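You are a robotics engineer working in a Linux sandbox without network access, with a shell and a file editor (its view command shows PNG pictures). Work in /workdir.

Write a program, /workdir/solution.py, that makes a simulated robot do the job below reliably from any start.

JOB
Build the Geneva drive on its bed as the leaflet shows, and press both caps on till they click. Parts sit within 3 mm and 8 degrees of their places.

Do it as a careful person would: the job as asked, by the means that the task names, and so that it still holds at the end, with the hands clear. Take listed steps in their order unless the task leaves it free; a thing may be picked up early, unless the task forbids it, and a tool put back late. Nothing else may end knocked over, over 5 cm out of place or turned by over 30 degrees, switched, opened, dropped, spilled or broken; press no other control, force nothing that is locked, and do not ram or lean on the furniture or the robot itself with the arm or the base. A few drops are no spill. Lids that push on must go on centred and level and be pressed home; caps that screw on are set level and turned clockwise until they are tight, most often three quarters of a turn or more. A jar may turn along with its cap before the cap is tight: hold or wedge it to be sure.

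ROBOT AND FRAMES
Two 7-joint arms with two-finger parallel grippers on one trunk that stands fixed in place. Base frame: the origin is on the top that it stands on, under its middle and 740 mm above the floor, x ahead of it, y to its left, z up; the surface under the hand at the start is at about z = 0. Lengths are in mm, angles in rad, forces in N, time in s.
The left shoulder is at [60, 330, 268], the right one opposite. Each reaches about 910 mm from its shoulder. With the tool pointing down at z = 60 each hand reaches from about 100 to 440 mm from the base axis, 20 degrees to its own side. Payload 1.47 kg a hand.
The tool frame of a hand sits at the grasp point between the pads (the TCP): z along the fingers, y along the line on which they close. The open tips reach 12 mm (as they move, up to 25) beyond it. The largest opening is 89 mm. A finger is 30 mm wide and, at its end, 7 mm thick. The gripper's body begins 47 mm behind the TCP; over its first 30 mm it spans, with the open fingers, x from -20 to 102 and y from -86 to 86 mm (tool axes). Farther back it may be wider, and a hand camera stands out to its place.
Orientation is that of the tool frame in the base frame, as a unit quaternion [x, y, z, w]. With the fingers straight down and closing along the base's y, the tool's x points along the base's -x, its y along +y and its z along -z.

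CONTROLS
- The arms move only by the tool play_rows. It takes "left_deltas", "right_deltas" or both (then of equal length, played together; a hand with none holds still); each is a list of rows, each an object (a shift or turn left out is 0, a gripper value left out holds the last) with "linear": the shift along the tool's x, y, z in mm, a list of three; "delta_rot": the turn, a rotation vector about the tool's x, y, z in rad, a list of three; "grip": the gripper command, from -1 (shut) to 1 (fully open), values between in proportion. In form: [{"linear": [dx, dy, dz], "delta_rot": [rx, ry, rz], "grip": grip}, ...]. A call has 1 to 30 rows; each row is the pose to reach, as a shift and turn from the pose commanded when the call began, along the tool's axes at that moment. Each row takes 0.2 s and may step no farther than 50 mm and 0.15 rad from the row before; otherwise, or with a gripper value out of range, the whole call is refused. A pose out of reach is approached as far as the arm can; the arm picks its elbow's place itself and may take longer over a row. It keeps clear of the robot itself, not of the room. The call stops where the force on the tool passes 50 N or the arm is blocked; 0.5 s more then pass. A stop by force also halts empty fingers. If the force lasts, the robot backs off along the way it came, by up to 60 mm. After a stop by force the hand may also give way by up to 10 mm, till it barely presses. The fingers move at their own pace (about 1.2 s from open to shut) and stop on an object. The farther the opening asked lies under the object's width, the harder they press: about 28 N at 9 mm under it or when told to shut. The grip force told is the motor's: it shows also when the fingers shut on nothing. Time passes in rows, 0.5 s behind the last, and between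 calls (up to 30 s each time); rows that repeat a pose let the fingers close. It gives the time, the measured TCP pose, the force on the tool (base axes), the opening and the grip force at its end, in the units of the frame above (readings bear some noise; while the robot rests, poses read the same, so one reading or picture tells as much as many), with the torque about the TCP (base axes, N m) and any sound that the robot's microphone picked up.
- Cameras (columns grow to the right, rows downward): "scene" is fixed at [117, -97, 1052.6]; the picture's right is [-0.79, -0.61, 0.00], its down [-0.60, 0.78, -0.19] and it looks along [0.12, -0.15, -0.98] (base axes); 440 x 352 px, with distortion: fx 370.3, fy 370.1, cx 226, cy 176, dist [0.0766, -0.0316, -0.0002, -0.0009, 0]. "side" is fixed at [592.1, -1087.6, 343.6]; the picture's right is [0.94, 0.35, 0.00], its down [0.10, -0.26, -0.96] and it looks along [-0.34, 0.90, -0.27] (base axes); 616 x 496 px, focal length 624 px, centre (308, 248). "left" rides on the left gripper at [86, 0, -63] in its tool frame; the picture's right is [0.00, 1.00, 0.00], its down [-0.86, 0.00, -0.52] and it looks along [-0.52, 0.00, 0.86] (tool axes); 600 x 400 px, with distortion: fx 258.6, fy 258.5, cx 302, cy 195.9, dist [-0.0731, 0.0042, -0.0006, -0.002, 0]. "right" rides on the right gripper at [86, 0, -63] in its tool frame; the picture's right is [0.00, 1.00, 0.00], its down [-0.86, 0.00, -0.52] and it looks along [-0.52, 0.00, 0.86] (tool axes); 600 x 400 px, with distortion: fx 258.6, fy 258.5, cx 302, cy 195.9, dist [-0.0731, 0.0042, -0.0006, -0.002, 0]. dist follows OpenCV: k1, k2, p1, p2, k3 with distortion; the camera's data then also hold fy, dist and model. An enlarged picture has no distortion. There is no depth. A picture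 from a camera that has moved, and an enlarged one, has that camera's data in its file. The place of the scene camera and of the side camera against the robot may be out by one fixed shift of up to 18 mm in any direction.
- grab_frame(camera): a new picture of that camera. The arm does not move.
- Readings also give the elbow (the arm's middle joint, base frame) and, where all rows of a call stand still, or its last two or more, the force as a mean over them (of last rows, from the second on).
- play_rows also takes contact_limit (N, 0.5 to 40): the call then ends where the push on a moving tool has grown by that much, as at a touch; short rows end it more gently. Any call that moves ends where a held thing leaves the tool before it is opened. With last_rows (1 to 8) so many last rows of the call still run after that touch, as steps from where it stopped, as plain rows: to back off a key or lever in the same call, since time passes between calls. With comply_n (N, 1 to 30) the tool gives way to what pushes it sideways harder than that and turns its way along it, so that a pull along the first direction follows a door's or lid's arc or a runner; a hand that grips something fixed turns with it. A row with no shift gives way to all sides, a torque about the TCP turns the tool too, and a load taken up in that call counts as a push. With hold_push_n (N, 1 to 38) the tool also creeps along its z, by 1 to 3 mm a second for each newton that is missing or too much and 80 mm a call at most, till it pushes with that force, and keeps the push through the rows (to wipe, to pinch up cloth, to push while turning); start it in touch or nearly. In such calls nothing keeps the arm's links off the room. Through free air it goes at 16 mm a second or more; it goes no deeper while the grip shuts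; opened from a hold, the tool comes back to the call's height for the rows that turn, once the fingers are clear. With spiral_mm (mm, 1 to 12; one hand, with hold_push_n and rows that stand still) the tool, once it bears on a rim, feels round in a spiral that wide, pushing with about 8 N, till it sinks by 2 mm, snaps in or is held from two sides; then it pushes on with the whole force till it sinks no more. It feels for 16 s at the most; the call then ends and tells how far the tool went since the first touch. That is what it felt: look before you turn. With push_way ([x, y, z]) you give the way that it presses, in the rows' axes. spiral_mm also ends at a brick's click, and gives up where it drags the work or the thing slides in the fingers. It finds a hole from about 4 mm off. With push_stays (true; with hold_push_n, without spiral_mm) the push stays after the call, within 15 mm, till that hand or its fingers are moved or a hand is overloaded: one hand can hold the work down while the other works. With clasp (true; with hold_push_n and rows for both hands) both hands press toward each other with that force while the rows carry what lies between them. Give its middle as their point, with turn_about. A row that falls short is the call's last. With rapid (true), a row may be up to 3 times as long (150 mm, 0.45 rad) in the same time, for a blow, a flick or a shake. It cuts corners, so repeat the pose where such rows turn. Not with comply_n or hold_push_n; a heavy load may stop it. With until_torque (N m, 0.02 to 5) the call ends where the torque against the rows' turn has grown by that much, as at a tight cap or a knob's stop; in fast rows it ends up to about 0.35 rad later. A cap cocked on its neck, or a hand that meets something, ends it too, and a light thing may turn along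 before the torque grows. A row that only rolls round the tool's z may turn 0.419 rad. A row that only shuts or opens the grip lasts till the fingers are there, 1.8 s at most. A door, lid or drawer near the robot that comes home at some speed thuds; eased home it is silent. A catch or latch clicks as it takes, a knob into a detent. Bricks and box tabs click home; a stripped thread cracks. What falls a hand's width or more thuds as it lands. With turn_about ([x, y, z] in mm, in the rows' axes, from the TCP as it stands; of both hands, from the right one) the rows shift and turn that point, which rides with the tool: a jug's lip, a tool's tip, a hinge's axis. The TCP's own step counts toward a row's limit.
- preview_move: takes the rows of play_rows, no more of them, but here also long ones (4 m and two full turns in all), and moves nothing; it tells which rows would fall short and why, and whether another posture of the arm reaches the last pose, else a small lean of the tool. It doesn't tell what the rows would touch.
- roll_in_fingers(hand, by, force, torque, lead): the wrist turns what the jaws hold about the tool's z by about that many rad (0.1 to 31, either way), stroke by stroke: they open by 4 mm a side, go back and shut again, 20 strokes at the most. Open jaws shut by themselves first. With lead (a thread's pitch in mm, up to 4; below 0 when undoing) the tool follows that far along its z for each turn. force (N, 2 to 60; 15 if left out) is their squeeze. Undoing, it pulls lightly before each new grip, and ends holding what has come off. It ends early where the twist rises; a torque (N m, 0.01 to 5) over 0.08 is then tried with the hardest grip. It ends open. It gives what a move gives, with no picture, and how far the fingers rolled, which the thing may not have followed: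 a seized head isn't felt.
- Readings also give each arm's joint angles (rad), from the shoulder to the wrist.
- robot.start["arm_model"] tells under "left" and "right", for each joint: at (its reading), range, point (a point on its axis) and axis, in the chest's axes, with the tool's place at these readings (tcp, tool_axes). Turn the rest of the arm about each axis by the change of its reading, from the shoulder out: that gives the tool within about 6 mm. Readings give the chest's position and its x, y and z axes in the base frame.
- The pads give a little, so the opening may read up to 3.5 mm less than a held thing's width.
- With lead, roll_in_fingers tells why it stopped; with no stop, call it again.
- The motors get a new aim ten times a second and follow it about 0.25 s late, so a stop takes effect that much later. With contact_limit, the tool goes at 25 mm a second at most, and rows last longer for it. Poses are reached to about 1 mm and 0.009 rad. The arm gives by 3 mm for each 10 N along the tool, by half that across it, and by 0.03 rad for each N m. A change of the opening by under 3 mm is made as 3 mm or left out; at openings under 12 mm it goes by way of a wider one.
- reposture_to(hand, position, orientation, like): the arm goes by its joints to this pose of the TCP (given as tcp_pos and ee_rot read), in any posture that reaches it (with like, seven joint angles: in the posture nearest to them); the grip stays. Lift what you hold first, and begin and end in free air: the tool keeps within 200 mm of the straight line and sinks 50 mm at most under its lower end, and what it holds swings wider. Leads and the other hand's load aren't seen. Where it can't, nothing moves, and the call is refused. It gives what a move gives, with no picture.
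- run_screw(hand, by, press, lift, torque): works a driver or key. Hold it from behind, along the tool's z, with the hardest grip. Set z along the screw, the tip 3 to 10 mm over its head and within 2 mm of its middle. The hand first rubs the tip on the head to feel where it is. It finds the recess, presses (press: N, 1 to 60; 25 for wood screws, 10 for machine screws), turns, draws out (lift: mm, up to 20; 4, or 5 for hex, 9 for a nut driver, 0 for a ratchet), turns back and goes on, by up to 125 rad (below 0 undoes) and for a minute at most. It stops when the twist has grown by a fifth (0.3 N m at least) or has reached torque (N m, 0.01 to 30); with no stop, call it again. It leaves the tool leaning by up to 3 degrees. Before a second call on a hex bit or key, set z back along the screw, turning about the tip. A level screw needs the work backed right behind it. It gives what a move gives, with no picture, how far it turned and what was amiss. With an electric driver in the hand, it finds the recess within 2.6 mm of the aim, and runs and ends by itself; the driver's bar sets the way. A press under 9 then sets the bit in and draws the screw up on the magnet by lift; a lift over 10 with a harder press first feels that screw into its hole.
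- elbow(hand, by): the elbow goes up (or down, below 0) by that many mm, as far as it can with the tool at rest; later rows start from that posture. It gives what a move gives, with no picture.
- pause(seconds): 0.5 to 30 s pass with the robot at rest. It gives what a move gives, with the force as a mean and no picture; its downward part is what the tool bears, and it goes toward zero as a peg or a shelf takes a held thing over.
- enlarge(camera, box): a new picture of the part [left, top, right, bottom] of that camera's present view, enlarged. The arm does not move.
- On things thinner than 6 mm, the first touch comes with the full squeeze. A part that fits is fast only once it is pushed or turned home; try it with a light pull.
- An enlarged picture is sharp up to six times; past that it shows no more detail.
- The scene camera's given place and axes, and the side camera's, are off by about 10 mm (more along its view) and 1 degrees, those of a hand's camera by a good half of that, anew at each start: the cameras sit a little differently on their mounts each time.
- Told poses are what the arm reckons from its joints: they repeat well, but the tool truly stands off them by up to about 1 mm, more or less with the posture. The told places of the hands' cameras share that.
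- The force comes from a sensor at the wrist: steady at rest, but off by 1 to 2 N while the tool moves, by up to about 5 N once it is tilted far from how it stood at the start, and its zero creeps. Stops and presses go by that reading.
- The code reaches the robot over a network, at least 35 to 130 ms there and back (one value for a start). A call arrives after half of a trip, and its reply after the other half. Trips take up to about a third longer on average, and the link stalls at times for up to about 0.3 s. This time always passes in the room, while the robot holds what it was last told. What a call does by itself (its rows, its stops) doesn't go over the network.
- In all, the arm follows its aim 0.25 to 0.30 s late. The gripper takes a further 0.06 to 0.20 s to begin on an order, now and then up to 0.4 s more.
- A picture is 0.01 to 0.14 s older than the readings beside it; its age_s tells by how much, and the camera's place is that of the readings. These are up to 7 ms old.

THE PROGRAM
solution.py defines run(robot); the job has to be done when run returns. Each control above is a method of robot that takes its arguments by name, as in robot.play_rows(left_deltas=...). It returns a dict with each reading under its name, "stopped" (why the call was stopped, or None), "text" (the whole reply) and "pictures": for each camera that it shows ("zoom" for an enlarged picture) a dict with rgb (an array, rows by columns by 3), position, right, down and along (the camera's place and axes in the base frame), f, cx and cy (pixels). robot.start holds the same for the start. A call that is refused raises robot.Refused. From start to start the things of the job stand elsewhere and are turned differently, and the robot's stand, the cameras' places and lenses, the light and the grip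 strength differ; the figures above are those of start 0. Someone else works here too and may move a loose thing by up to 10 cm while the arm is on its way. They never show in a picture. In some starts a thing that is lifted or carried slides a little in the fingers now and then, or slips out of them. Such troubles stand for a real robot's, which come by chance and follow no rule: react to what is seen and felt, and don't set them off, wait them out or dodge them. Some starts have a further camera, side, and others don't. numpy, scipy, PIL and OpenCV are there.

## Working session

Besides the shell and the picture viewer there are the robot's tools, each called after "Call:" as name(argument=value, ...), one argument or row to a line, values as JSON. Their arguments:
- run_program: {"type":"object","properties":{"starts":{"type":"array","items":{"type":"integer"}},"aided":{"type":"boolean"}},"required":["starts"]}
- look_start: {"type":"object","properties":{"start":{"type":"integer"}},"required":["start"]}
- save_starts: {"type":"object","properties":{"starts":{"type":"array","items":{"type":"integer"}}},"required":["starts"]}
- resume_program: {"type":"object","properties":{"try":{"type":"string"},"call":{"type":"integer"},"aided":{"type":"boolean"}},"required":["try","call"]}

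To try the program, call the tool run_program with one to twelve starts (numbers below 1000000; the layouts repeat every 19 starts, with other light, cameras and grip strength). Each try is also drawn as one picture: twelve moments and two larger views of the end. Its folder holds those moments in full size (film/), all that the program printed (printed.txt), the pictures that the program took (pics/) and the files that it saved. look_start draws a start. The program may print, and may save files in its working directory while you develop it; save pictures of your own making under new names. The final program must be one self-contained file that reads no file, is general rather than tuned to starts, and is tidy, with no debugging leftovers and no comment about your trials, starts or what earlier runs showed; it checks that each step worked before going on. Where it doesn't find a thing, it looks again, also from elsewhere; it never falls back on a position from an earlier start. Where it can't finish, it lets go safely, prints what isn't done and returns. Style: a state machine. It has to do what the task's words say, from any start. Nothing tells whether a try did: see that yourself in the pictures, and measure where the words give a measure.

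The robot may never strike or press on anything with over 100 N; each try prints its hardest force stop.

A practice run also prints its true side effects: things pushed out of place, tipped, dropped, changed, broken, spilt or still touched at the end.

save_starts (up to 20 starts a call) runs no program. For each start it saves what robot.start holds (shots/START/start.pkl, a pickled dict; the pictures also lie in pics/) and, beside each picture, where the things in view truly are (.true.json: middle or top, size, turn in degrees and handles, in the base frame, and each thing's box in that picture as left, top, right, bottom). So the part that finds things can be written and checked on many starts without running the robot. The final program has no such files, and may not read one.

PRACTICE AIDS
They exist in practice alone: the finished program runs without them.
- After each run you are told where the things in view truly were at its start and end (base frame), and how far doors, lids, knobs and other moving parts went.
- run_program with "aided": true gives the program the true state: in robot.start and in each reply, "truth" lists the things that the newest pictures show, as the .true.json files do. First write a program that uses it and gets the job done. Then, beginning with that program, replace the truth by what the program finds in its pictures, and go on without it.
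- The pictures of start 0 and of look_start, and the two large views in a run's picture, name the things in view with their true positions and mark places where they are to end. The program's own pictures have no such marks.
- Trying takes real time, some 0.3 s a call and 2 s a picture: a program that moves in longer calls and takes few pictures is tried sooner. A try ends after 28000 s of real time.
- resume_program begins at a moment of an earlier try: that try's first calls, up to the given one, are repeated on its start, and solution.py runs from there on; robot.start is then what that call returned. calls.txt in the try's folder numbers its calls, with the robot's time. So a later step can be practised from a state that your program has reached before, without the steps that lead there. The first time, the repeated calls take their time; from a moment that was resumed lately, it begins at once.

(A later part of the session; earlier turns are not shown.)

```bash
cd /workdir; cat src/00_head.py src/10_shapes.py src/15_parts.py src/17_kinds.py
```

```text
"""Builds the Geneva drive on its bed."""

from collections import Counter
from dataclasses import dataclass
from enum import Enum
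from functools import cache, cached_property
from itertools import islice, product
from operator import itemgetter

import cv2
import numpy as np
from numpy.linalg import inv, norm
from scipy.optimize import least_squares
from scipy.spatial.distance import cdist
from scipy.spatial.transform import Rotation

TAU = 2 * np.pi


# ------------------------------------------------------------------ poses


def frame(position, rotation=np.eye(3)):
    pose = np.eye(4)
    pose[:3, :3], pose[:3, 3] = rotation, position
    return pose


def spin(vector):
    return cv2.Rodrigues(np.asarray(vector, float))[0]


def rotvec(rotation):
    return Rotation.from_matrix(rotation[:3, :3]).as_rotvec()


def flat(x=0.0, y=0.0, z=0.0, yaw=0.0):
    return frame((x, y, z), spin((0, 0, yaw)))


def apply(pose, points):
    return np.asarray(points, float) @ pose[:3, :3].T + pose[:3, 3]


def shifted(pose, by):
    return frame(pose[:3, 3] + by, pose[:3, :3])


def yaw_of(pose):
    return np.arctan2(pose[1, 0], pose[0, 0])


def wrap(angle, period=TAU):
    return (angle + period / 2) % period - period / 2


def unit(vectors):
    return vectors / np.maximum(norm(vectors, axis=-1, keepdims=True), 1e-9)


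def pointing_down(yaw, tilt=0.0):
    """Tool axes with the camera's side toward yaw; tilt swings the fingers toward that side."""
    return spin((0, 0, yaw)) @ np.diag([1.0, -1.0, -1.0]) @ spin((0, tilt, 0))


# ------------------------------------------------------------------ shapes


def arc(x, y, radius, start, end, step=0.13):
    angles = np.linspace(start, end, int(abs(end - start) / step) + 2)
    return np.c_[x + radius * np.cos(angles), y + radius * np.sin(angles)]


def circle(radius, x=0.0, y=0.0):
    return arc(x, y, radius, 0, TAU, min(0.2, 0.5 / radius ** 0.5))[:-1]


def hexagon(flats):
    angles = np.arange(6) * TAU / 6 + TAU / 12
    return flats / 3 ** 0.5 * np.c_[np.cos(angles), np.sin(angles)]


def rectangle(length, width, x=0.0, y=0.0, corner=0.0):
    signs = np.array([(1, 1), (-1, 1), (-1, -1), (1, -1)])
    centres = signs * (length / 2 - corner, width / 2 - corner) + (x, y)
    if not corner:
        return centres
    return np.vstack([arc(*c, corner, k * TAU / 4, (k + 1) * TAU / 4, 0.3) for k, c in enumerate(centres)])


def offset(polygon, distance):
    """A counter-clockwise polygon grown by distance."""
    along = unit(np.roll(polygon, -1, 0) - polygon)
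    after = np.c_[along[:, 1], -along[:, 0]]
    before = np.roll(after, 1, 0)
    return polygon + distance * (after + before) / (1 + (after * before).sum(1, keepdims=True))


class Prism:
    """An outline drawn up from z0 to z1, with a bevelled top and perhaps a bevelled hole."""

    def __init__(self, outline, z0, z1, bevel=0.0, hole=None, hole_bevel=0.0):
        self.outline, self.z0, self.z1 = np.asarray(outline, float), z0, z1
        self.walls = [(self.outline, bevel, z0)] + ([] if hole is None else [(hole[::-1], hole_bevel, 0)])
        self.low = np.r_[self.outline.min(0) - 1, z0]
        self.high = np.r_[self.outline.max(0) + 1, z1]
        self.cell = max(0.1, (self.high - self.low)[:2].max() / 600)

    @cached_property
    def ceiling(self):
        """A map of the height of the top."""
        solid = np.zeros(np.ceil((self.high - self.low)[1::-1] / self.cell).astype(int) + 1, np.uint8)
        heights = np.full(solid.shape, self.z1, np.float32)
        for k, (wall, size, _) in enumerate(self.walls):
            solid[:] = k
            cv2.fillPoly(solid, [np.round((wall - self.low[:2]) / self.cell * 16).astype(np.int32)], 1 - k, shift=4)
            depth = (cv2.distanceTransform(solid, cv2.DIST_L2, 5) - 1.5) * self.cell
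            heights = np.minimum(heights, np.where(depth > 0.1, self.z1 - size + depth, -np.inf))
        return heights

    def contains(self, points):
        cells = np.round((points[..., :2] - self.low[:2]) / self.cell).astype(int)
        columns = np.clip(cells[..., 0], 0, self.ceiling.shape[1] - 1)
        rows = np.clip(cells[..., 1], 0, self.ceiling.shape[0] - 1)
        return (points[..., 2] > self.z0) & (points[..., 2] < self.ceiling[rows, columns] - 0.15)

    def top_points(self, gap):
        grid = np.mgrid[self.low[0] + gap / 2:self.high[0]:gap, self.low[1] + gap / 2:self.high[1]:gap].reshape(2, -1).T
        points = np.c_[grid, np.full(len(grid), self.z1)]
        return points[self.contains(points - (0, 0, 0.2))]

    def hides(self, points, eye):
        rays = eye - points
        rays[np.abs(rays) < 1e-9] = 1e-9
        first, second = (self.low - points) / rays, (self.high - points) / rays
        enter = np.maximum(np.minimum(first, second).max(1), 0)
        leave = np.minimum(np.maximum(first, second).min(1), 1)
        hit = enter < leave
        steps = enter[hit, None] + (leave - enter)[hit, None] * np.linspace(0.02, 0.98, 16)
        hit[hit] = self.contains(points[hit, None] + steps[..., None] * rays[hit, None]).any(1)
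        return hit

    def edges(self, eye):
        """End points of the creases and outlines that face the eye."""
        found = []
        for wall, bevel, foot in self.walls:
            along = unit(np.roll(wall, -1, 0) - wall)
            ahead = ((eye[:2] - wall) * np.c_[along[:, 1], -along[:, 0]]).sum(1)
            side, top = ahead > 0, np.full(len(wall), eye[2] > self.z1)
            slope = ahead + eye[2] - self.z1 + bevel > 0
            rings = [(wall, foot, side), (wall, self.z1 - bevel, side | (slope if bevel else top))]
            if bevel:
                rings.append((offset(wall, -bevel), self.z1, slope | top))
            for ring, z, seen in rings:
                points = np.c_[ring, np.full(len(ring), z)]
                found.append(np.stack([points, np.roll(points, -1, 0)], 1)[seen])
            sharp = (along * np.roll(along, 1, 0)).sum(1) < 0.85
            corners = wall[(side != np.roll(side, 1)) | (side & sharp)]
            found.append(np.stack([np.c_[corners, np.full(len(corners), z)] for z in (foot, self.z1 - bevel)], 1))
        return np.concatenate(found)


class Shape:
    """A rigid thing made of prisms; its frame lies at its foot, on the axis of its bore or stem."""

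    def __init__(self, *prisms):
        self.prisms = prisms
        self.corners = np.vstack([np.c_[p.outline, np.full(len(p.outline), z)] for p in prisms for z in (p.z0, p.z1)])
        self.middle = (self.corners.min(0) + self.corners.max(0)) / 2
        self.radius = norm(self.corners - self.middle, axis=1).max()
        low, high = np.array([(p.low + (1, 1, 0), p.high - (1, 1, 0)) for p in prisms]).transpose(1, 0, 2)
        self.boxes = (low + high) / 2, (high - low) / 2

    @cached_property
    def cloud(self):
        """Points all over the surface, for keeping clear of it."""
        gap = max(3.0, self.radius / 16)
        points = []
        for prism in self.prisms:
            rim = np.vstack([np.linspace(a, b, int(norm(b - a) / gap) + 2)[:-1]
                             for a, b in zip(prism.outline, np.roll(prism.outline, -1, 0))])
            levels = np.linspace(prism.z0, prism.z1, int((prism.z1 - prism.z0) / 10) + 2)
            points += [np.c_[rim, np.full(len(rim), z)] for z in levels] + [prism.top_points(1.5 * gap)]
        return np.vstack(points)

    def hides(self, points, eye):
        return np.any([p.hides(points, eye) for p in self.prisms], axis=0)

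    def edge_points(self, eye, spacing):
        """Evenly spaced points on the edges seen from the eye, with the edges' directions."""
        ends = np.concatenate([p.edges(eye) for p in self.prisms])
        spans = ends[:, 1] - ends[:, 0]
        lengths = norm(spans, axis=1)
        run = np.cumsum(lengths)
        at = np.arange(spacing / 2, run[-1], spacing)
        index = np.searchsorted(run, at)
        points = ends[index, 1] - spans[index] * ((run[index] - at) / lengths[index])[:, None]
        seen = ~self.hides(points, eye)
        return points[seen], unit(spans[index])[seen]


def star_outline(pitch=70.0, tip=60.6, slot=6.55, root=34.4, lock=25.2):
    """Six slots, with an arc between each two that rests against the crank's lock disc."""
    lock_end = np.arccos((pitch ** 2 + lock ** 2 - tip ** 2) / (2 * pitch * lock))
    end = (tip ** 2 - slot ** 2) ** 0.5
    finger = np.vstack([[(end, -slot)], arc(root, 0, slot, -TAU / 4, -3 * TAU / 4, 0.3), [(end, slot)]])
    sector = np.vstack([arc(pitch, 0, lock, np.pi + lock_end, np.pi - lock_end), finger @ spin((0, 0, TAU / 12))[:2, :2].T])
    return np.vstack([sector @ spin((0, 0, k * TAU / 6))[:2, :2].T for k in range(6)])


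def lock_outline(radius=24.5, pitch=70.0, cut=61.5):
    """The lock disc, cut away on the pin's side."""
    at_disc = np.arccos((pitch ** 2 + radius ** 2 - cut ** 2) / (2 * pitch * radius))
    at_cut = np.arcsin(radius * np.sin(at_disc) / cut)
    return np.vstack([arc(0, 0, radius, np.pi + at_disc, 3 * np.pi - at_disc),
                      arc(-pitch, 0, cut, at_cut, -at_cut, 0.05)[1:-1]])


def collar(height):
    return Shape(Prism(circle(13), 0, height, 0.6, circle(6.25), 1.25))


def hex_end(z):
    return Prism(hexagon(20), z, z + 10, 1.25, circle(6.25), 0.4)


CRANK_POST, STAR_POST, SOCKET = -52.8, 17.2, 88.0
BED = Shape(Prism(rectangle(212, 130, corner=10), 3, 15, 1.0),
            Prism(circle(6, CRANK_POST), 15, 76, 1.8), Prism(circle(6, STAR_POST), 15, 76, 1.8),
            Prism(rectangle(24, 24, SOCKET, corner=1.5), 15, 30, 0.8, rectangle(12.6, 12.6, SOCKET), 1.4))
SHORT_COLLAR, TALL_COLLAR = collar(8), collar(17)
CRANK = Shape(Prism(circle(44), 0, 8, 0.8), Prism(lock_outline(), 8, 19, 0.8), Prism(circle(3, -35), 8, 20, 1.0),
              Prism(circle(12), 18.9, 33, 0.6), hex_end(33))
ROLLER = Shape(Prism(circle(6), 0, 10, 0.5, circle(3.2), 0.8))
STAR = Shape(Prism(star_outline(), 0, 8, 0.5), Prism(circle(14), 8, 24, 0.6), hex_end(24))
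HANDLE = Shape(Prism(np.vstack([arc(0, 0, 16, -1.76, 1.76), arc(-32, 0, 10, 1.76, TAU - 1.76)]), 0, 10, 0.8,
                     hexagon(20.6), 1.25), Prism(circle(7, -32), 10, 40, 2.5))
DIAL = Shape(Prism(circle(25), 0, 10, 0.8, hexagon(20.6), 1.25))
POINTER = Shape(Prism(rectangle(11.9, 11.9), 0, 46),
                Prism([(6, 6), (-6, 6), (-43, 1), (-43, -1), (-6, -6), (6, -6)], 46, 51, 0.5))
BLOCK = Shape(Prism(rectangle(90, 50, -20), 0, 22, 1.0))
CAP = Shape(Prism(circle(10), 0, 15, 2.0))
LEAFLET = Shape(Prism(rectangle(420, 305, 0, 152.5), -3, 0))
LEAFLET_LEAN = frame((0, 0, 0), spin((TAU / 6, 0, 0)))


@dataclass(frozen=True)
class Grip:
    """Where the jaws may close on a part, in its own frame."""

    width: float
    low: float
    high: float
    yaws: tuple = tuple(np.arange(24) * TAU / 24)
    x: float = 0.0


@dataclass(frozen=True, eq=False)
class Kind:
    """A kind of part: how it looks from above, where it belongs on the bed, and how it is held."""

    name: str
    shape: Shape
    spot: tuple             # radii of a patch that it covers and of one that covers it
    period: float = 0.0     # the least turn that leaves it looking the same; 0 if it is round
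    grips: tuple = ()
    hue: str = "any"
    rest: float = 0.0       # the height of its foot before it is fitted

    def turns(self, step):
        return np.arange(0, self.period, step) if self.period else np.zeros(1)


BED_KIND = Kind("bed", BED, (60, 122), TAU)
STAR_KIND = Kind("star wheel", STAR, (32, 61), TAU / 6, (Grip(28, 8, 24),))
CRANK_KIND = Kind("crank wheel", CRANK, (38, 46), TAU, (Grip(24, 19, 33),))
DIAL_KIND = Kind("dial", DIAL, (24, 27), TAU / 6, (Grip(50, 0, 10),))
HANDLE_KIND = Kind("handle", HANDLE, (15, 34), TAU, (Grip(32, 0, 10, (0, np.pi)), Grip(14, 16, 38, x=-32)))
POINTER_KIND = Kind("pointer", POINTER, (12, 30), TAU, (Grip(12, 33, 51, (0, np.pi)),), "yellow", rest=8)
TALL_KIND = Kind("tall collar", TALL_COLLAR, (12, 17), 0, (Grip(26, 1, 17),))
SHORT_KIND = Kind("short collar", SHORT_COLLAR, (12, 15), 0, (Grip(26, 0, 8),))
CAP_KIND = Kind("cap", CAP, (9, 13), 0, (Grip(20, 1, 13),), "black")
ROLLER_KIND = Kind("roller", ROLLER, (5, 8), 0, (Grip(12, 1, 10),), "black")
BLOCK_KIND = Kind("pointer block", BLOCK, (25, 52), TAU)
LEAFLET_KIND = Kind("leaflet", LEAFLET, (0, 0), TAU)
SEARCH_ORDER = (BED_KIND, STAR_KIND, CRANK_KIND, DIAL_KIND, HANDLE_KIND, POINTER_KIND, CAP_KIND, TALL_KIND, SHORT_KIND, ROLLER_KIND)
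```

```bash
cd /workdir; cat src/20_vision.py src/22_fit.py src/24_camera.py src/26_find.py
```

```text
# ------------------------------------------------------------------ pictures


class View:
    """A picture without distortion and the camera that took it."""

    def __init__(self, rgb, pose, f, centre):
        self.rgb, self.pose, self.f, self.centre = rgb, pose, f, np.asarray(centre, float)
        self.size = np.array(rgb.shape[1::-1])
        self.tone = cv2.GaussianBlur(np.log(rgb.astype(np.float32) + 20), (0, 0), 1.0)
        self.light = cv2.GaussianBlur((rgb.astype(np.float32) / 255 + 0.08) ** 2, (0, 0), 1.0)

    def reduced(self, by):
        rgb = cv2.resize(self.rgb, None, fx=1 / by, fy=1 / by, interpolation=cv2.INTER_AREA)
        return View(rgb, self.pose, self.f / by, (self.centre + 0.5) / by - 0.5)

    @property
    def eye(self):
        return self.pose[:3, 3]

    def project(self, points):
        local = (points - self.eye) @ self.pose[:3, :3]
        return self.centre + self.f * local[..., :2] / np.maximum(local[..., 2:], 1.0)

    def scale(self, point):
        """Pixels to the millimetre at a point."""
        return self.f / max((point - self.eye) @ self.pose[:3, 2], 1.0)

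    def on_plane(self, pixels, z):
        rays = np.c_[(np.atleast_2d(pixels) - self.centre) / self.f, np.ones(len(np.atleast_2d(pixels)))] @ self.pose[:3, :3].T
        return self.eye + rays * (self.eye[2] - z) / np.maximum(-rays[:, 2:], 1e-3)

    def shows(self, pixels, margin=2):
        return ((pixels >= margin) & (pixels < self.size - 1 - margin)).all(-1)

    def edges(self, shape, pose, spacing, others=()):
        """World points, pixels and unit image normals on the visible edges of a shape."""
        points, along = shape.edge_points(apply(inv(pose), self.eye), spacing / self.scale(apply(pose, shape.middle)))
        points, along = apply(pose, points), along @ pose[:3, :3].T
        pixels = self.project(points)
        tangent = self.project(points + 0.1 * along) - pixels
        seen = self.shows(pixels) & (norm(tangent, axis=1) > 0.02 * self.scale(pose[:3, 3]))
        for other, at in others:
            back = inv(at)
            seen[seen] = ~other.hides(apply(back, points[seen]), apply(back, self.eye))
        return points[seen], pixels[seen], unit(tangent[seen])[:, ::-1] * (1, -1)

    def peaks(self, pixels, normals, reach):
        """Offsets along the normals at which edges lie, and how clear each is."""
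        steps = np.arange(-2 * reach - 1, 2 * reach + 2) / 2
        light = 0
        for aside in (-1.5, 0, 1.5):
            at = (pixels + aside * normals[:, ::-1] * (1, -1))[:, None] + steps[:, None] * normals[:, None]
            light = light + cv2.remap(self.light, at.astype(np.float32), None, cv2.INTER_LINEAR, borderMode=cv2.BORDER_REPLICATE)
        rise = light[:, 2:] - light[:, :-2]
        slope, contrast = norm(rise, axis=2), norm(rise / light[:, 1:-1], axis=2)[:, 1:-1]
        left, middle, right = slope[:, :-2], slope[:, 1:-1], slope[:, 2:]
        peak = (middle > left) & (middle >= right)
        fine = np.where(peak, 0.25 * (left - right) / np.minimum(left + right - 2 * middle, -1e-6), 0)
        return steps[2:-2] + fine, peak * contrast ** 2 / (contrast ** 2 + 0.1 ** 2)


def nudged(pose, step, pivot):
    """The pose shifted by step[:3] and turned by step[3:] about the pivot."""
    turn = spin(step[3:])
    return frame(turn @ (pose[:3, 3] - pivot) + pivot + step[:3], turn @ pose[:3, :3])


def pixel_jacobian(view, points, normals, pivot):
    """How far each edge point moves along its normal as its body shifts and turns about the pivot."""
    local = (points - view.eye) @ view.pose[:3, :3]
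    push = np.c_[normals, -(normals * local[:, :2]).sum(1) / local[:, 2]] * view.f / local[:, 2:]
    push = push @ view.pose[:3, :3].T
    return np.c_[push, np.cross(points - pivot, push)]


def settle(jacobian, offsets, clarity, stiffness, drift, widths):
    """The step that lays most edge points on edges, found with an ever narrower tolerance."""
    step = np.zeros(jacobian.shape[1])
    for width in widths:
        pull = clarity * np.exp(-0.5 * ((offsets - (jacobian @ step)[:, None]) / width) ** 2)
        total = pull.sum(1) + 1e-9
        weight = total / (total + 0.3) / width ** 2
        step = np.linalg.solve(jacobian.T * weight @ jacobian + stiffness,
                               jacobian.T @ (weight * (pull * offsets).sum(1) / total) - stiffness @ drift)
    return step


def support(view, shape, pose, others=()):
    """The share of the shape's edges that the picture backs; less if few of them are in view."""
    _, pixels, normals = view.edges(shape, pose, 4, others)
    if len(pixels) < 8:
        return 0.0
    offsets, clarity = view.peaks(pixels, normals, 3)
    return float((clarity * (np.abs(offsets) < 1.2)).max(1).sum() / max(len(pixels), 30))


def refine(view, shape, pose, slack, others=()):
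    """Fits the pose to the edges in the view; slack is how far each of its six figures may be off."""
    stiffness = np.diag(1 / np.asarray(slack, float) ** 2)
    first = pose
    for widths in (np.geomspace(4, 1, 8), np.geomspace(1.5, 0.7, 6), np.full(4, 0.7)):
        pivot = apply(pose, shape.middle)
        points, pixels, normals = view.edges(shape, pose, 4, others)
        if not len(points):
            break
        drift = np.r_[pivot - apply(first, shape.middle), rotvec(pose @ inv(first))]
        step = settle(pixel_jacobian(view, points, normals, pivot), *view.peaks(pixels, normals, 8), stiffness, drift, widths)
        pose = nudged(pose, step, pivot)
    return pose


def sweep(view, shape, poses, reach, others=(), size=40):
    """Slides each pose by up to reach mm across the picture; gives (score, pose) of its best place."""
    centre = apply(poses[0], shape.middle)
    scale = view.scale(centre)
    shrink = min(1.0, size / (shape.radius * scale))
    slide = int(reach * scale * shrink) + 1
    half = slide + int(2.2 * shape.radius * scale * shrink) + 2
    origin = view.project(centre) - half / shrink
    tone = cv2.GaussianBlur(view.tone, (0, 0), 0.5 / shrink) if shrink < 0.7 else view.tone
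    patch = cv2.warpAffine(tone, np.c_[np.eye(2) * shrink, -origin * shrink], (2 * half + 1,) * 2, borderMode=cv2.BORDER_REPLICATE)
    dx, dy = cv2.Sobel(patch, -1, 1, 0, scale=0.125), cv2.Sobel(patch, -1, 0, 1, scale=0.125)
    xx, xy, yy = (dx * dx).sum(2), (dx * dy).sum(2), (dy * dy).sum(2)
    maps = []
    for angle in np.arange(12) * np.pi / 12:
        c, s = np.cos(angle), np.sin(angle)
        across = c * c * xx + 2 * c * s * xy + s * s * yy
        maps.append(((across / (xx + yy + 1e-9)) ** 4 * across / (across + 0.04 ** 2)).astype(np.float32))
    found = []
    for pose in poses:
        _, pixels, normals = view.edges(shape, pose, 2.5 / shrink, others)
        cells = np.round((pixels - origin) * shrink).astype(int) - slide
        bins = np.round(np.arctan2(normals[:, 1], normals[:, 0]) / (np.pi / 12)).astype(int) % 12
        inside = ((cells >= 0) & (cells <= 2 * (half - slide))).all(1)
        total = np.zeros((2 * slide + 1,) * 2, np.float32)
        for (u, v), k in zip(cells[inside], bins[inside]):
            total += maps[k][v:v + 2 * slide + 1, u:u + 2 * slide + 1]
        _, best, _, at = cv2.minMaxLoc(total)
        middle = apply(pose, shape.middle)
        moved = view.on_plane(view.project(middle) + (np.array(at) - slide) / shrink, middle[2])[0]
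        found.append((best / max(inside.sum(), 20), shifted(pose, moved - middle)))
    return sorted(found, key=lambda item: -item[0])


def told_place(picture):
    axes = np.array([picture["right"], picture["down"], picture["along"]]).T
    return frame(picture["position"], Rotation.from_matrix(axes).as_matrix())


class Camera:
    """Takes pictures; fix is how far it truly stands off its told place."""

    def __init__(self, robot, name):
        self.robot, self.name, self.fix = robot, name, np.eye(4)
        picture = robot.start["pictures"][name]
        self.whole = View(picture["rgb"], told_place(picture), picture["f"], (picture["cx"], picture["cy"]))

    def enlarge(self, centre, zoom):
        half = (self.whole.size - 1) / zoom / 2
        centre = np.clip(centre, half + 0.2, self.whole.size - half - 0.2)
        picture = self.robot.enlarge(camera=self.name, box=np.r_[centre - half, centre + half].tolist())["pictures"]["zoom"]
        return View(picture["rgb"], told_place(picture) @ self.fix, picture["f"], (picture["cx"], picture["cy"]))

    def close_up(self, points):
        """A picture just wide enough to show the points."""
        pixels = self.whole.project(points)
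        low, high = np.clip([pixels.min(0), pixels.max(0)], 0, self.whole.size)
        return self.enlarge((low + high) / 2, np.clip((self.whole.size / (high - low + 6)).min(), 1, 3.5))

    def panorama(self, tiles=3):
        """All that the camera sees, pieced together from enlarged pictures."""
        f, centre, size = self.whole.f * tiles, self.whole.centre * tiles, self.whole.size * tiles
        rgb = np.full((size[1], size[0], 3), np.nan, np.float32)
        for place in np.ndindex(tiles, tiles):
            tile = self.enlarge((np.array(place) + 0.5) * self.whole.size / tiles, 0.94 * tiles)
            warp = np.c_[np.eye(2) * f / tile.f, centre - tile.centre * f / tile.f]
            piece = cv2.warpAffine(tile.rgb + np.float32(1), warp, rgb.shape[1::-1], borderValue=(np.nan,) * 3)
            shared = np.isfinite(piece + rgb).all(2)
            gain = np.median(rgb[shared] / piece[shared]) if shared.any() else 1
            rgb = np.where(np.isfinite(rgb), rgb, piece * gain)
        return View(np.nan_to_num(rgb), tile.pose, f, centre)


class Chart:
    """A picture laid flat on the bench, telling where the bench's wood is covered by something else."""

    CELL, CORNER, SIZE = 2.0, np.array([-250.0, -850.0]), (700, 800)

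    def __init__(self, view, blockers):
        self.view = view
        tone = cv2.GaussianBlur(np.log(view.rgb.astype(np.float32) + 6), (0, 0), 1.2)
        tint = np.dstack([tone[..., 0] - tone[..., 1], tone[..., 1] - tone[..., 2], tone.mean(2)])
        self.seen = (view.rgb.max(2) > 0).astype(np.uint8)
        for ball in blockers[(blockers[:, :3] - view.eye) @ view.pose[:3, 2] > blockers[:, 3]]:
            cv2.circle(self.seen, tuple(view.project(ball[:3]).astype(int).tolist()), int(ball[3] * view.scale(ball[:3])), 0, -1)
        warm = (tint[..., 0] > 0.2) & (tint[..., 1] > 0.2)
        wood = warm & (norm(tint[..., :2] - np.median(tint[warm, :2], axis=0), axis=2) < 0.15) if warm.any() else warm
        small = cv2.resize(np.dstack([tint, np.ones_like(wood)]) * wood[..., None], None, fx=0.125, fy=0.125, interpolation=cv2.INTER_AREA)
        small = cv2.GaussianBlur(small, (0, 0), 5) + 0.02 * small.mean((0, 1)) + 1e-9
        self.tint = tint - cv2.resize(small[..., :3] / small[..., 3:], tint.shape[1::-1])
        self.odd = np.clip(norm(self.tint / (0.14, 0.22, 0.38), axis=2) - 0.7, 0, 1).astype(np.float32)
        self.hues = {"any": self.odd, "black": self.odd * (self.tint[..., :2].sum(2) < -0.1),
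                     "yellow": self.odd * (self.tint[..., 1] - self.tint[..., 0] > 0.2)}

    def flatten(self, image, z):
        """The image over the chart's cells, at a height."""
        cells = np.array([(0, 0), (1, 0), (0, 1), (1, 1)], np.float32) * self.view.size.min() / 8 + self.view.size / 2
        places = (self.view.on_plane(cells, z)[:, :2] - self.CORNER) / self.CELL
        warp = cv2.getPerspectiveTransform(cells.astype(np.float32), places.astype(np.float32))
        image = cv2.GaussianBlur(image.astype(np.float32), (0, 0), 0.8)
        ahead = (np.dstack([self.cells(), np.full(self.SIZE[::-1], z)]) - self.view.eye) @ self.view.pose[:3, 2] > 0
        return cv2.warpPerspective(image, warp, self.SIZE) * ahead

    def cells(self):
        return np.dstack(np.meshgrid(*map(np.arange, self.SIZE))) * self.CELL + self.CORNER

    def cover(self, shape, pose):
        """Takes what a thing covers out of the search."""
        if ((apply(pose, shape.corners) - self.view.eye) @ self.view.pose[:3, 2]).max() < 1:
            return
        outline = cv2.convexHull(self.view.project(apply(pose, shape.corners)).clip(-1e4, 1e4).astype(np.int32))
        cv2.fillConvexPoly(self.seen, outline, 0)
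        cv2.polylines(self.seen, [outline], True, 0, 7)

    def spots(self, kind, count):
        """Places where a patch of a part's size and hue stands out from the wood round it, best first."""
        (inner, outer), z = kind.spot, kind.rest + 0.8 * kind.shape.middle[2]
        seen, odd = self.flatten(self.seen, z), self.flatten(self.hues[kind.hue] * self.seen, z)
        reach = int(outer / self.CELL) + 5
        distance = np.hypot(*np.mgrid[-reach:reach + 1, -reach:reach + 1]) * self.CELL
        disc, ring = (distance <= inner) * 1.0, ((distance > outer + 2) & (distance <= outer + 10)) * 1.0
        stand = cv2.filter2D(odd, -1, disc / disc.sum()) - 1.5 * cv2.filter2D(odd + 0.3 * (1 - seen), -1, ring / ring.sum())
        for _ in range(count):
            _, best, _, at = cv2.minMaxLoc(stand)
            if best < 0.08:
                return
            yield np.array(at) * self.CELL + self.CORNER
            cv2.circle(stand, at, reach, 0, -1)

    def sample(self, image, points, outside=0.0):
        pixels = self.view.project(points)
        u, v = np.moveaxis(np.clip(pixels, 0, self.view.size - 1).astype(int), -1, 0)
        return np.where(self.view.shows(pixels) & (self.seen[v, u] > 0), image[v, u], outside)

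    def is_bare(self, shape, pose):
        """Whether the picture shows plain wood where a thing is thought to be."""
        return self.sample(self.odd, apply(pose, shape.cloud), outside=1.0).mean() < 0.25

    def leaflet(self):
        """The best fit of a board of paper that stands on the wood, as (score, pose of its lower edge)."""
        paper = cv2.GaussianBlur(np.where((self.tint[..., 0] < -0.15) & (self.tint[..., 2] > -0.1), 1.0, self.odd - 1), (0, 0), 3)
        face = apply(LEAFLET_LEAN, [(x, y, 0) for x in np.linspace(-198, 198, 7) for y in (12, 100, 200, 290)])
        beside = np.vstack([apply(LEAFLET_LEAN, [(x, y, 0) for x in (-226, 226) for y in (10, 50, 90, 130)]),
                            [(x, -16, 0) for x in np.linspace(-190, 190, 8)]])
        places, yaws = self.cells()[::10, ::10].reshape(-1, 2), np.arange(0, TAU, 0.1)
        places = places[self.sample(paper, np.c_[places, np.zeros(len(places))], -1) > -0.9]
        for _ in range(2):
            scores = [self.sample(paper, apply(flat(yaw=yaw), face) + np.c_[places, 0 * places[:, 0]][:, None]).mean(1)
                      - self.sample(paper, apply(flat(yaw=yaw), beside) + np.c_[places, 0 * places[:, 0]][:, None]).mean(1)
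                      for yaw in yaws]
            k, n = np.unravel_index(np.argmax(scores), np.shape(scores))
            best = scores[k][n], flat(*places[n], 0, yaws[k])
            places, yaws = places[n] + np.mgrid[-20:21:4, -20:21:4].reshape(2, -1).T, yaws[k] + np.arange(-0.1, 0.11, 0.02)
        return best

    def outline_match(self, kind, pose):
        """How well a part's outline agrees with what stands out from the wood, 1 at best."""
        mask = np.zeros(self.seen.shape, np.uint8)
        for prism in kind.shape.prisms:
            rings = [self.view.project(apply(pose, np.c_[prism.outline, np.full(len(prism.outline), z)])) for z in (prism.z0, prism.z1)]
            for polygon in rings + list(np.stack(rings + [np.roll(ring, 1, 0) for ring in rings[::-1]], 1)):
                cv2.fillPoly(mask, [np.round(polygon * 4).clip(-1e5, 1e5).astype(np.int32)], 1, shift=2)
        away = cv2.distanceTransform(1 - mask, cv2.DIST_L2, 3) / self.view.scale(pose[:3, 3])
        inside, around, odd = mask > 0, (away > 2.5) & (away < 8), self.hues[kind.hue]
        return (odd * self.seen)[inside].sum() / max(inside.sum(), 1) - odd[around].sum() / max(around.sum(), 1)

    def candidates(self, kind):
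        """Likely poses of a kind of part, as (score, pose), best first."""
        found = []
        for place in self.spots(kind, 4 if kind.period else 10):
            poses = [flat(*place, kind.rest, yaw) @ flat(*-kind.shape.middle[:2]) for yaw in kind.turns(0.07)]
            edges, pose = sweep(self.view, kind.shape, poses, min(3 + kind.spot[1] - kind.spot[0], 25))[0]
            found.append(((2 * edges + self.outline_match(kind, pose)) / 3, pose))
        return sorted(found, key=lambda item: -item[0])
```

```bash
cd /workdir; cat src/30_arm.py src/32_move.py src/40_bench.py
```

```text
# ------------------------------------------------------------------ the robot's body

WIDEST = 89.0
STOWED = np.array([-2.85, 0, 1.28, 1.2, 0, np.pi - 1.2, 0])    # hand out at the side, shoulder housing turned away
MAST = np.array([(0, 0, 25, 55), (0, 0, 70, 45), (45, 0, 100, 35), (0, 0, 100, 35), (-50, 0, 105, 35)]
                + [(-0.2 * (z - 100), 0, z, 25) for z in range(130, 900, 30)], float)


def tip_reach(opening):
    """How far the fingertips stand beyond the tool's centre; they swing back as the jaws open."""
    return (55 ** 2 - (opening / 2 - 9) ** 2) ** 0.5 - 29.8


def blocks(boxes):
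    return Shape(*(Prism(rectangle(x1 - x0, y1 - y0, (x0 + x1) / 2, (y0 + y1) / 2), z0, z1) for x0, x1, y0, y1, z0, z1 in boxes))


@cache
def fingers_shape(opening):
    """The two fingers with their links, in the tool's frame."""
    tip, half = tip_reach(opening), opening / 2
    links = ((15, half, half + 7, tip - 42, tip), (10, half + 5, half + 14, tip - 50, tip - 8),
             (14, half + 2, half + 24, tip - 60, tip - 35), (12, half, max(half + 42, 60), -70, tip - 52))
    return blocks((-width, width, *sorted((side * inner, side * outer)), z0, z1)
                  for side in (-1, 1) for width, inner, outer, z0, z1 in links)


@cache
def hand_shape(opening):
    """The whole gripper with its camera."""
    body = blocks([(-20, 20, -60, 60, -77, -47), (-38, 38, -62, 62, -175, -77), (-62, -30, -20, 20, -120, -70),
                   (68, 106, -16, 16, -100, -47), (30, 72, -8, 8, -125, -70)])
    return Shape(*body.prisms, *fingers_shape(opening).prisms)


def gap_to_boxes(shape, pose, balls):
    """The least distance between a shape's bounding boxes and some balls (x, y, z, radius)."""
    balls = balls[norm(balls[:, :3] - apply(pose, shape.middle), axis=1) < shape.radius + balls[:, 3] + 30]
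    points = (balls[:, None, :3] - pose[:3, 3]) @ pose[:3, :3]
    beyond = np.abs(points - shape.boxes[0]) - shape.boxes[1]
    distance = norm(np.maximum(beyond, 0), axis=2) + np.minimum(beyond.max(2), 0)
    return (distance - balls[:, 3:]).min(initial=30.0)


def gap_between(first, second):
    return (cdist(first[:, :3], second[:, :3]) - first[:, 3:] - second[:, 3]).min(initial=1e3)


class Linkage:
    """One arm's joints."""

    def __init__(self, model, chest):
        self.at = np.array(model["at"])
        self.low, self.high = np.array(model["range"]).T
        self.points, self.axes = np.array(model["point"]) + chest, unit(np.array(model["axis"]))
        self.tool = frame(np.array(model["tcp"]) + chest, Rotation.from_matrix(np.array(model["tool_axes"]).T).as_matrix())
        self.shoulder = self.points[0]
        self.sense = np.sign(self.forward(np.zeros(7))[2].sum(1))
        self.column = np.array([(*self.shoulder[:2], z, 63 if z < 30 else 55) for z in range(0, 280, 30)])

    def forward(self, joints):
        pose, points, axes = np.eye(4), np.empty((7, 3)), np.empty((7, 3))
        for k, (point, axis) in enumerate(zip(self.points, self.axes)):
            points[k], axes[k] = pose[:3, :3] @ point + pose[:3, 3], pose[:3, :3] @ axis
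            turn = spin(axis * (joints[k] - self.at[k]))
            pose = pose @ frame(point - turn @ point, turn)
        return pose @ self.tool, points, axes

    def solve(self, pose, joints, upright=False):
        """Joints near the given ones that reach the pose, with the elbow on top if upright; else None."""
        joints = np.array(joints, float)
        for _ in range(25):
            tool, points, axes = self.forward(joints)
            error = np.r_[(pose[:3, 3] - tool[:3, 3]) / 300, cv2.Rodrigues(pose[:3, :3] @ tool[:3, :3].T)[0][:, 0]]
            jacobian = np.r_[np.cross(axes, tool[:3, 3] - points).T / 300, axes.T]
            if upright:
                error, jacobian = np.r_[error, -joints[2]], np.r_[jacobian, np.eye(7)[2:3]]
            if np.abs(error).max() < 1e-3:
                return joints if ((joints > self.low + 0.06) & (joints < self.high - 0.06)).all() else None
            step = jacobian.T @ np.linalg.solve(jacobian @ jacobian.T + 1e-4 * np.eye(len(error)), error)
            joints += step * min(1.0, 0.5 / np.abs(step).max())
        return None

    def polar(self, pose):
        """A tool pose as bearing and distance from the shoulder, height, yaw against the bearing, and lean."""
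        east, north, _ = pose[:3, 3] - self.shoulder
        bearing = np.arctan2(north, east)
        yaw = np.arctan2(pose[0, 1], -pose[1, 1])
        return np.r_[bearing, np.hypot(east, north), pose[2, 3], wrap(yaw - bearing), rotvec(pointing_down(yaw).T @ pose[:3, :3])]

    def from_polar(self, polar):
        bearing, distance, z, yaw = polar[:4]
        position = self.shoulder + distance * np.array([np.cos(bearing), np.sin(bearing), 0])
        return frame((*position[:2], z), pointing_down(yaw + bearing) @ spin(polar[4:]))

    def posture(self, pose):
        """The joints for a pose with the elbow on top, or None."""
        east, north, _ = apply(pose, (0, 0, -270)) - self.shoulder
        bearing, distance = np.arctan2(north, east), min(np.hypot(east, north), 690)
        seed = np.array([bearing, (distance - 400) / 260, 0, 1.9 - (distance - 450) / 270, 0, 1.0, -self.polar(pose)[3]])
        return self.solve(pose, seed * self.sense, upright=True)

    def balls(self, joints):
        """Balls that cover the links from the shoulder to the wrist."""
        tool, points, axes = self.forward(joints)
        shoulder, elbow, wrist = points[1], points[3], points[5]
        _, housing, upper, hinge, fore, across, _ = axes * self.sense[0]    # the arms are mirror images
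        bow = -across
        runs = [(shoulder + 70 * housing, shoulder + 110 * upper + 70 * housing, 52),
                (shoulder + 130 * upper + 35 * housing, shoulder + 190 * upper, 52), (shoulder + 190 * upper, elbow, 52),
                (elbow - 55 * hinge, wrist - 260 * fore - 30 * hinge, 48), (wrist - 260 * fore, wrist - 170 * fore, 48),
                (wrist - 170 * fore + 40 * bow, wrist - 60 * fore + 85 * bow, 38), (wrist + 70 * bow, wrist, 46),
                (wrist, apply(tool, (0, 0, -265)), 46), (apply(tool, (0, 0, -275)), apply(tool, (0, 0, -165)), 44)]
        return np.vstack([np.c_[np.linspace(a, b, 4), np.full(4, radius)] for a, b, radius in runs])


def straight(start, end, step=45.0):
    """Poses along a straight line, each within a row's reach of the one before."""
    shift, turn = end[:3, 3] - start[:3, 3], rotvec(end @ inv(start))
    count = int(max(norm(shift) / step, norm(turn) / 0.14)) + 1
    return [nudged(start, np.r_[shift, turn] * k / count, start[:3, 3]) for k in range(1, count + 1)]


class Arm:
    """One arm with its gripper and camera."""

    def __init__(self, robot, side):
        self.robot, self.side = robot, side
        self.linkage = Linkage(robot.start["arm_model"][side], np.array(robot.start["chest position"]))
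        self.camera = Camera(robot, side)
        self.mount = inv(self.tool_pose(robot.start)) @ self.camera.whole.pose
        self.calibrated = self.stowed = self.clicked = False
        self.barred = []    # poses that the robot has refused to take
        self.rest = self.linkage.forward(STOWED)[0]
        self.read(robot.start)

    def tool_pose(self, reply):
        return frame(reply[self.side + "_tcp_pos"], Rotation.from_quat(reply[self.side + "_ee_rot"]).as_matrix())

    def read(self, reply):
        self.pose, self.reply = self.tool_pose(reply), reply
        self.joints = np.array(reply[self.side + "_joint angles"])
        self.opening = reply[self.side + "_opening"]
        self.clicked |= "snap" in str(reply.get("heard"))
        self.camera.whole.pose = self.pose @ self.mount @ self.camera.fix

    def balls(self, joints):
        return np.vstack([self.linkage.column, self.linkage.balls(joints)])

    def polar(self):
        """Where the tool is, with its yaw counted the way the wrist is wound."""
        polar = self.linkage.polar(self.pose)
        wound = -self.linkage.sense[6] * self.joints[6]
        polar[3] = wound + wrap(polar[3] - wound)
        return polar

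    def swing(self, *stations):
        """Poses from here through the polar stations."""
        poses, stations = [], [self.polar(), *stations]
        for a, b in zip(stations, stations[1:]):
            way = b - a
            length = norm([way[0] * max(a[1], b[1]), way[1], way[2]])
            count = int(max(length / 45, norm([way[0] + way[3], norm(way[4:])]) / 0.135, abs(way[3]) / 0.2)) + 1
            poses += [self.linkage.from_polar(a + way * k / count) for k in range(1, count + 1)]
        return poses

    def rows(self, poses, **grip):
        rows, turn = [], np.zeros(3)
        for step in inv(self.pose) @ poses:
            short = rotvec(step)
            turn = min(short, short - TAU * unit(short), key=lambda other: norm(other - turn))
            rows.append({"linear": step[:3, 3].tolist(), "delta_rot": turn.tolist(), **grip})
        return {self.side + "_deltas": rows}

    def can(self, poses):
        """Asks the robot whether it would get through the poses."""
        sample = poses[::-(len(poses) // 30 + 1)][::-1]
        return "fall short" not in self.robot.preview_move(**self.rows(sample))["text"]

    def play(self, poses, opening=None, **options):
        """Runs through the poses; tells whether it got to the last without being stopped."""
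        grip = {} if opening is None else {"grip": float(np.clip(2 * opening / WIDEST - 1, -1, 1))}
        for k in range(0, len(poses), 20):
            batch = poses[k:k + 20]
            self.read(self.robot.play_rows(**self.rows(batch, **grip), **options))
            miss = inv(self.pose) @ batch[-1]
            if self.reply["stopped"] or norm(miss[:3, 3]) > 4 or norm(rotvec(miss)) > 0.03:
                return False
        return True

    def move(self, pose, step=45.0, **options):
        return self.play(straight(self.pose, pose, step), **options)

    def lift(self, by, **options):
        return self.move(shifted(self.pose, (0, 0, by)), **options)

    def grip(self, opening):
        self.play([self.pose] * 2, opening)

    def wait(self, seconds):
        self.read(self.robot.pause(seconds=seconds))

    def holds(self, width):
        return -4.5 < self.opening - width < 2.5

    def repose(self, pose, joints):
        self.read(self.robot.reposture_to(hand=self.side, position=pose[:3, 3].tolist(), like=list(map(float, joints)),
                                          orientation=Rotation.from_matrix(pose[:3, :3]).as_quat().tolist()))

    @property
    def twisted(self):
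        """Whether the wrist has turned over, which costs much of the arm's reach."""
        return abs(self.joints[4]) > TAU / 4

    def raise_elbow(self):
        """Puts the elbow back on top if it has sunk to one side."""
        upright = self.linkage.posture(self.pose)
        if upright is None or self.linkage.forward(upright)[1][3, 2] > self.linkage.forward(self.joints)[1][3, 2] + 15:
            self.read(self.robot.elbow(hand=self.side, by=200))


# ------------------------------------------------------------------ what is known of the bench


class Thing:
    """A thing with its pose on what carries it: the bench (None), another thing, or an arm."""

    def __init__(self, kind, base=None, seat=None, depth=0.0):
        self.kind, self.shape = kind, kind.shape
        self.base, self.seat, self.depth = base, seat, depth    # where it belongs, and how far it slides on
        self.carrier, self.local, self.doubt = None, None, 0.0
        self.fitted, self.last_place, self.missed_at = False, None, []

    @property
    def known(self):
        return self.local is not None

    @property
    def pose(self):
        return self.local if self.carrier is None else self.carrier.pose @ self.local

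    @property
    def middle(self):
        return apply(self.pose, self.shape.middle)

    @property
    def home(self):
        return self.base.pose @ self.seat

    @property
    def nominal(self):
        """Its home if what it sits on is turned just as the leaflet shows."""
        return self.base.nominal @ self.seat if self.base else self.pose

    @property
    def height(self):
        """How far it stands above its home."""
        return self.pose[2, 3] - self.home[2, 3]

    @property
    def threaded(self):
        """Whether it is on its post, pin or hexagon, or in its socket."""
        return norm(self.pose[:2, 3] - self.home[:2, 3]) < 3 and self.height < self.depth - 1 and self.pose[2, 2] > 0.99

    @property
    def askew(self):
        """How far it is turned from the way the leaflet shows."""
        return wrap(yaw_of(self.pose) - yaw_of(self.nominal), self.kind.period) if self.kind.period else 0.0

    def put(self, pose, carrier=None, doubt=0.0):
        self.carrier, self.doubt = carrier, doubt
        self.local = pose if carrier is None else inv(carrier.pose) @ pose

    def forget(self):
        self.last_place = self.pose[:3, 3]
        self.carrier, self.local, self.fitted = None, None, False

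    def balls(self, margin):
        return np.c_[apply(self.pose, self.shape.cloud), np.full(len(self.shape.cloud), margin)]


class Bench:
    """The bed, the parts in the leaflet's order, and what else is in the arms' way."""

    def __init__(self, arms):
        self.arms = arms
        self.bed, self.block, self.leaflet = Thing(BED_KIND), Thing(BLOCK_KIND), Thing(LEAFLET_KIND)
        crank = Thing(CRANK_KIND, self.bed, flat(CRANK_POST, 0, 23), 53)
        star = Thing(STAR_KIND, self.bed, flat(STAR_POST, 0, 32), 44)
        self.parts = [Thing(SHORT_KIND, self.bed, flat(CRANK_POST, 0, 15), 61),
                      Thing(TALL_KIND, self.bed, flat(STAR_POST, 0, 15), 61),
                      crank, Thing(ROLLER_KIND, crank, flat(-35, 0, 8), 12), star,
                      Thing(HANDLE_KIND, crank, flat(0, 0, 33), 10), Thing(DIAL_KIND, star, flat(0, 0, 24), 10),
                      Thing(POINTER_KIND, self.bed, flat(SOCKET, 0, 15), 15),
                      Thing(CAP_KIND, self.bed, flat(CRANK_POST, 0, 66.5), 9.5),
                      Thing(CAP_KIND, self.bed, flat(STAR_POST, 0, 66.5), 9.5)]

    def things(self, but=()):
        """The things whose places are known and that no hand holds."""
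        return [thing for thing in (self.bed, self.block, *self.parts)
                if thing.known and thing is not self.held and thing not in but]

    @property
    def cruise(self):
        """The height above which nothing stands on the bench but the leaflet."""
        return max([76] + [apply(thing.pose, thing.shape.corners)[:, 2].max() for thing in self.things()]) + 12

    @property
    def held(self):
        return next((part for part in self.parts if isinstance(part.carrier, Arm)), None)

    @property
    def main_arm(self):
        return min(self.arms, key=lambda arm: norm(arm.linkage.shoulder - self.bed.middle))

    def other(self, arm):
        return self.arms[1 - self.arms.index(arm)]

    def fixtures(self, arm):
        """Balls round what is tall: the mast, the other arm and the leaflet."""
        balls = [MAST, self.other(arm).balls(STOWED)]
        if self.leaflet.known:
            face = apply(LEAFLET_LEAN, [(x, y, -6) for x in np.linspace(-205, 205, 22) for y in np.linspace(10, 300, 16)])
            rear = [(x, y, z) for x in np.linspace(-190, 190, 7) for y in (170, 240, 310, 380) for z in (50, 130, 210)]
            balls += [np.c_[apply(self.leaflet.pose, face), np.full(len(face), 14 + self.leaflet.doubt)],
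                      np.c_[apply(self.leaflet.pose, rear), np.full(len(rear), 50 + self.leaflet.doubt)]]
        return np.vstack(balls)

    def room(self, arm, touching=(), without=()):
        """The space round an arm; it may come right up to the bed's things and to those in touching."""
        exact = [thing for thing in self.things() if thing.fitted or thing in touching or thing is self.bed and not thing.doubt]
        things = [thing.balls(0 if thing in exact else 2.5 + thing.doubt / 2) for thing in self.things(without)]
        return Room(arm, self.other(arm), self.fixtures(arm), things)

    def free_places(self, part):
        """Poses for a part on bare patches of the bench, within easy reach of the arm that is nearest to the bed."""
        arm = self.main_arm
        places = np.vstack([arc(*arm.linkage.shoulder[:2], radius, -2, 2, 40 / radius) for radius in range(300, 600, 40)])
        used = cv2.convexHull(np.float32([thing.middle[:2] for thing in self.things()] + [(60, -330), (60, 330)]))
        places = places[[cv2.pointPolygonTest(used, tuple(place), True) > -30 for place in places]]
        solid = self.room(arm, without=[part]).solid
        solid = solid[solid[:, 2] < 250]
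        clear = (cdist(places, solid[:, :2]) - solid[:, 3]).min(1) - part.shape.radius
        merit = np.minimum(clear, 90) - 0.05 * norm(places - part.middle[:2], axis=1)
        return [flat(*places[k], 0, yaw) for k in np.argsort(-merit)[:8] if clear[k] > 25 for yaw in np.arange(8) * TAU / 8]


class Room:
    """Tells which poses an arm can take without touching anything."""

    def __init__(self, arm, other, fixtures, things):
        self.arm, self.linkage, self.fixtures = arm, arm.linkage, fixtures
        self.solid = np.vstack([fixtures, arm.linkage.column, *things])
        # The robot keeps a hand well away from the other arm, and a little from its own.
        self.guarded = np.vstack([self.solid, other.balls(STOWED) + (0, 0, 0, 70), arm.linkage.column + (0, 0, 0, 8)])

    def gap(self, tool, opening, held=None):
        """The least distance from the hand, and what it holds, to anything else."""
        bodies = [(hand_shape(round(opening)), tool, self.guarded)] + ([(held.shape, tool @ held.local, self.solid)] if held else [])
        return min(min(gap_to_boxes(shape, pose, balls), apply(pose, shape.corners)[:, 2].min()) for shape, pose, balls in bodies)

    def reaches(self, tool, spare=0.0):
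        """Whether the arm gets there, with that much to spare both ways, and its links stay clear."""
        if any(norm(pose[:3, 3] - tool[:3, 3]) < 20 and norm(rotvec(inv(pose) @ tool)) < 0.15 for pose in self.arm.barred):
            return False
        outward = unit((tool[:3, 3] - self.linkage.shoulder) * (1, 1, 0))
        for shift in {-spare, spare}:
            joints = self.linkage.posture(shifted(tool, shift * outward))
            if joints is None or gap_between(self.linkage.balls(joints), self.fixtures) < 5:
                return False
        return True

    def rate(self, tool, opening, above):
        """How good a pose is to come down to from the one above; None if it won't do."""
        wrist = abs(self.linkage.polar(tool)[3])
        if wrist > 2.7 or self.gap(tool, opening) < 0.5 or not (self.reaches(tool, 12) and self.reaches(above, 12)):
            return None
        low = shifted(tool, (0, 0, 8))
        gap = min(self.gap(pose, opening) for pose in (low, (low + above) / 2, above))
        return min(gap, 9) - 0.6 * wrist ** 2 if gap > 0.5 else None

    def routes(self, goal, opening, held=None):
        """Lists of poses that lead clear of everything from the arm's place to the goal."""
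        here = self.arm.pose
        ends = [(pose[:3, 3], self.gap(pose, opening, held) - 0.5, self.reaches(pose)) for pose in (here, goal)]

        def passable(pose):
            near = [end for end in ends if norm(pose[:3, 3] - end[0]) < 100]
            return (self.gap(pose, opening, held) >= min([8] + [end[1] for end in near])
                    and (self.reaches(pose) or not all(end[2] for end in near)))

        for stations in detours(self.arm.polar(), self.linkage.polar(goal)):
            poses = self.arm.swing(*stations)
            if all(map(passable, poses[2::4])) and all(map(passable, poses)):
                yield poses


def detours(start, end):
    """Lists of polar stations that lead to the end: the direct way first, then higher, nearer in, or at random."""
    low = max(start[2], end[2])
    for height in sorted({low, low + 50, *(z for z in (250, 340, 420) if z > low)}):
        for farthest in [1000] + [limit for limit in (560, 440, 320) if limit < max(start[1], end[1])]:
            yield [np.r_[at[0], min(at[1], farthest), height, at[3:]] for at in (start, end)] + [end]
    chance = np.random.default_rng(0)
    for _ in range(400):
        stations = [start + (end - start) * share for share in np.sort(chance.random(2) * 1.4 - 0.2).clip(0, 1)]
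        for station in stations:
            station[:3] += chance.normal(0, 0.2), chance.normal(0, 80), abs(chance.normal(0, 120))
            station[1] = max(station[1], 100)
        yield stations + [end]


# ------------------------------------------------------------------ choosing a grasp

TILTS = ((0,), (0.2, -0.2), (0.37, -0.37), (0.55, -0.5), (0.72, -0.58), (0.9,))
PLAY = 11.0     # how much wider than a part the jaws open round it


def grasp_pose(grip, yaw, tilt):
    """The tool in a part's frame, with the fingers' lowest corner just above the grip's low end."""
    side = -1 if tilt < 0 else 1
    lead = min(15 * np.cos(tilt), 0.3 * (grip.high - grip.low) / max(abs(np.tan(tilt)), 1e-6))
    corner = np.array([grip.x - side * lead * np.cos(yaw), -side * lead * np.sin(yaw), grip.low + 1.5])
    axes = pointing_down(yaw, tilt)
    return frame(corner - axes @ (-15 * side, 0, tip_reach(grip.width)), axes)


def drawn_back(tool, rise):
    """A tool pose raised by rise: straight up at first, then along the fingers."""
    return shifted(tool, np.array([0, 0, 18]) + tool[:3, 2] * (rise - 18) / tool[2, 2])


def ascent(tool, rise):
    """The poses from a tool pose to where it is drawn back."""
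    low = drawn_back(tool, 18)
    return straight(tool, low, 6) + straight(low, drawn_back(tool, rise), 20)


def twins(kind, pose):
    """All the poses in which a part looks as it does in the given one."""
    return [pose @ flat(yaw=yaw) for yaw in np.arange(0, TAU - 0.01, kind.period or TAU / 24)]


@dataclass
class Plan:
    """An arm, its grasp in the part's frame, and the pose in which the part is to be left."""

    arm: Arm
    grip: Grip
    grasp: np.ndarray
    goal: np.ndarray
    merit: float
    final: bool     # else the part is only set down where it can be taken anew


def best_goal(room, goals, grasp, grip, cruise):
    """The best of the goals to bring a held part down to, as (merit, goal), or None."""
    rated = [(room.rate(goal @ grasp, grip.width + PLAY, shifted(goal @ grasp, (0, 0, cruise - goal[2, 3]))), goal) for goal in goals]
    return max((item for item in rated if item[0] is not None), key=lambda item: item[0], default=None)


def plan_move(bench, part, goals, arms, final=True):
    """The best way to take the part to one of the goals, tilting no more than need be; or None."""
    rooms = [(bench.room(arm, [part]), bench.room(arm, without=[part])) for arm in arms]
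    cruise = bench.cruise
    rise = max(cruise - part.pose[2, 3], 19)
    for level, choice in sorted(np.ndindex(len(TILTS), len(arms)), key=lambda pair: pair[0] + 1.5 * pair[1]):
        tilts, (here, there) = TILTS[level], rooms[choice]
        for grip in part.kind.grips:
            picks = [(here.rate(part.pose @ grasp, grip.width + PLAY, drawn_back(part.pose @ grasp, rise)), grasp)
                     for grasp in (grasp_pose(grip, yaw, tilt) for tilt in tilts for yaw in grip.yaws)]
            picks = sorted((pick for pick in picks if pick[0] is not None), key=lambda pick: -pick[0])
            plans = []
            for merit, grasp in picks:
                end = best_goal(there, goals, grasp, grip, cruise)
                if end:
                    plans.append(Plan(here.arm, grip, grasp, end[1], merit + end[0], final))
                if len(plans) * len(goals) >= 16:
                    break
            if plans:
                return max(plans, key=lambda plan: plan.merit)
    return None
```

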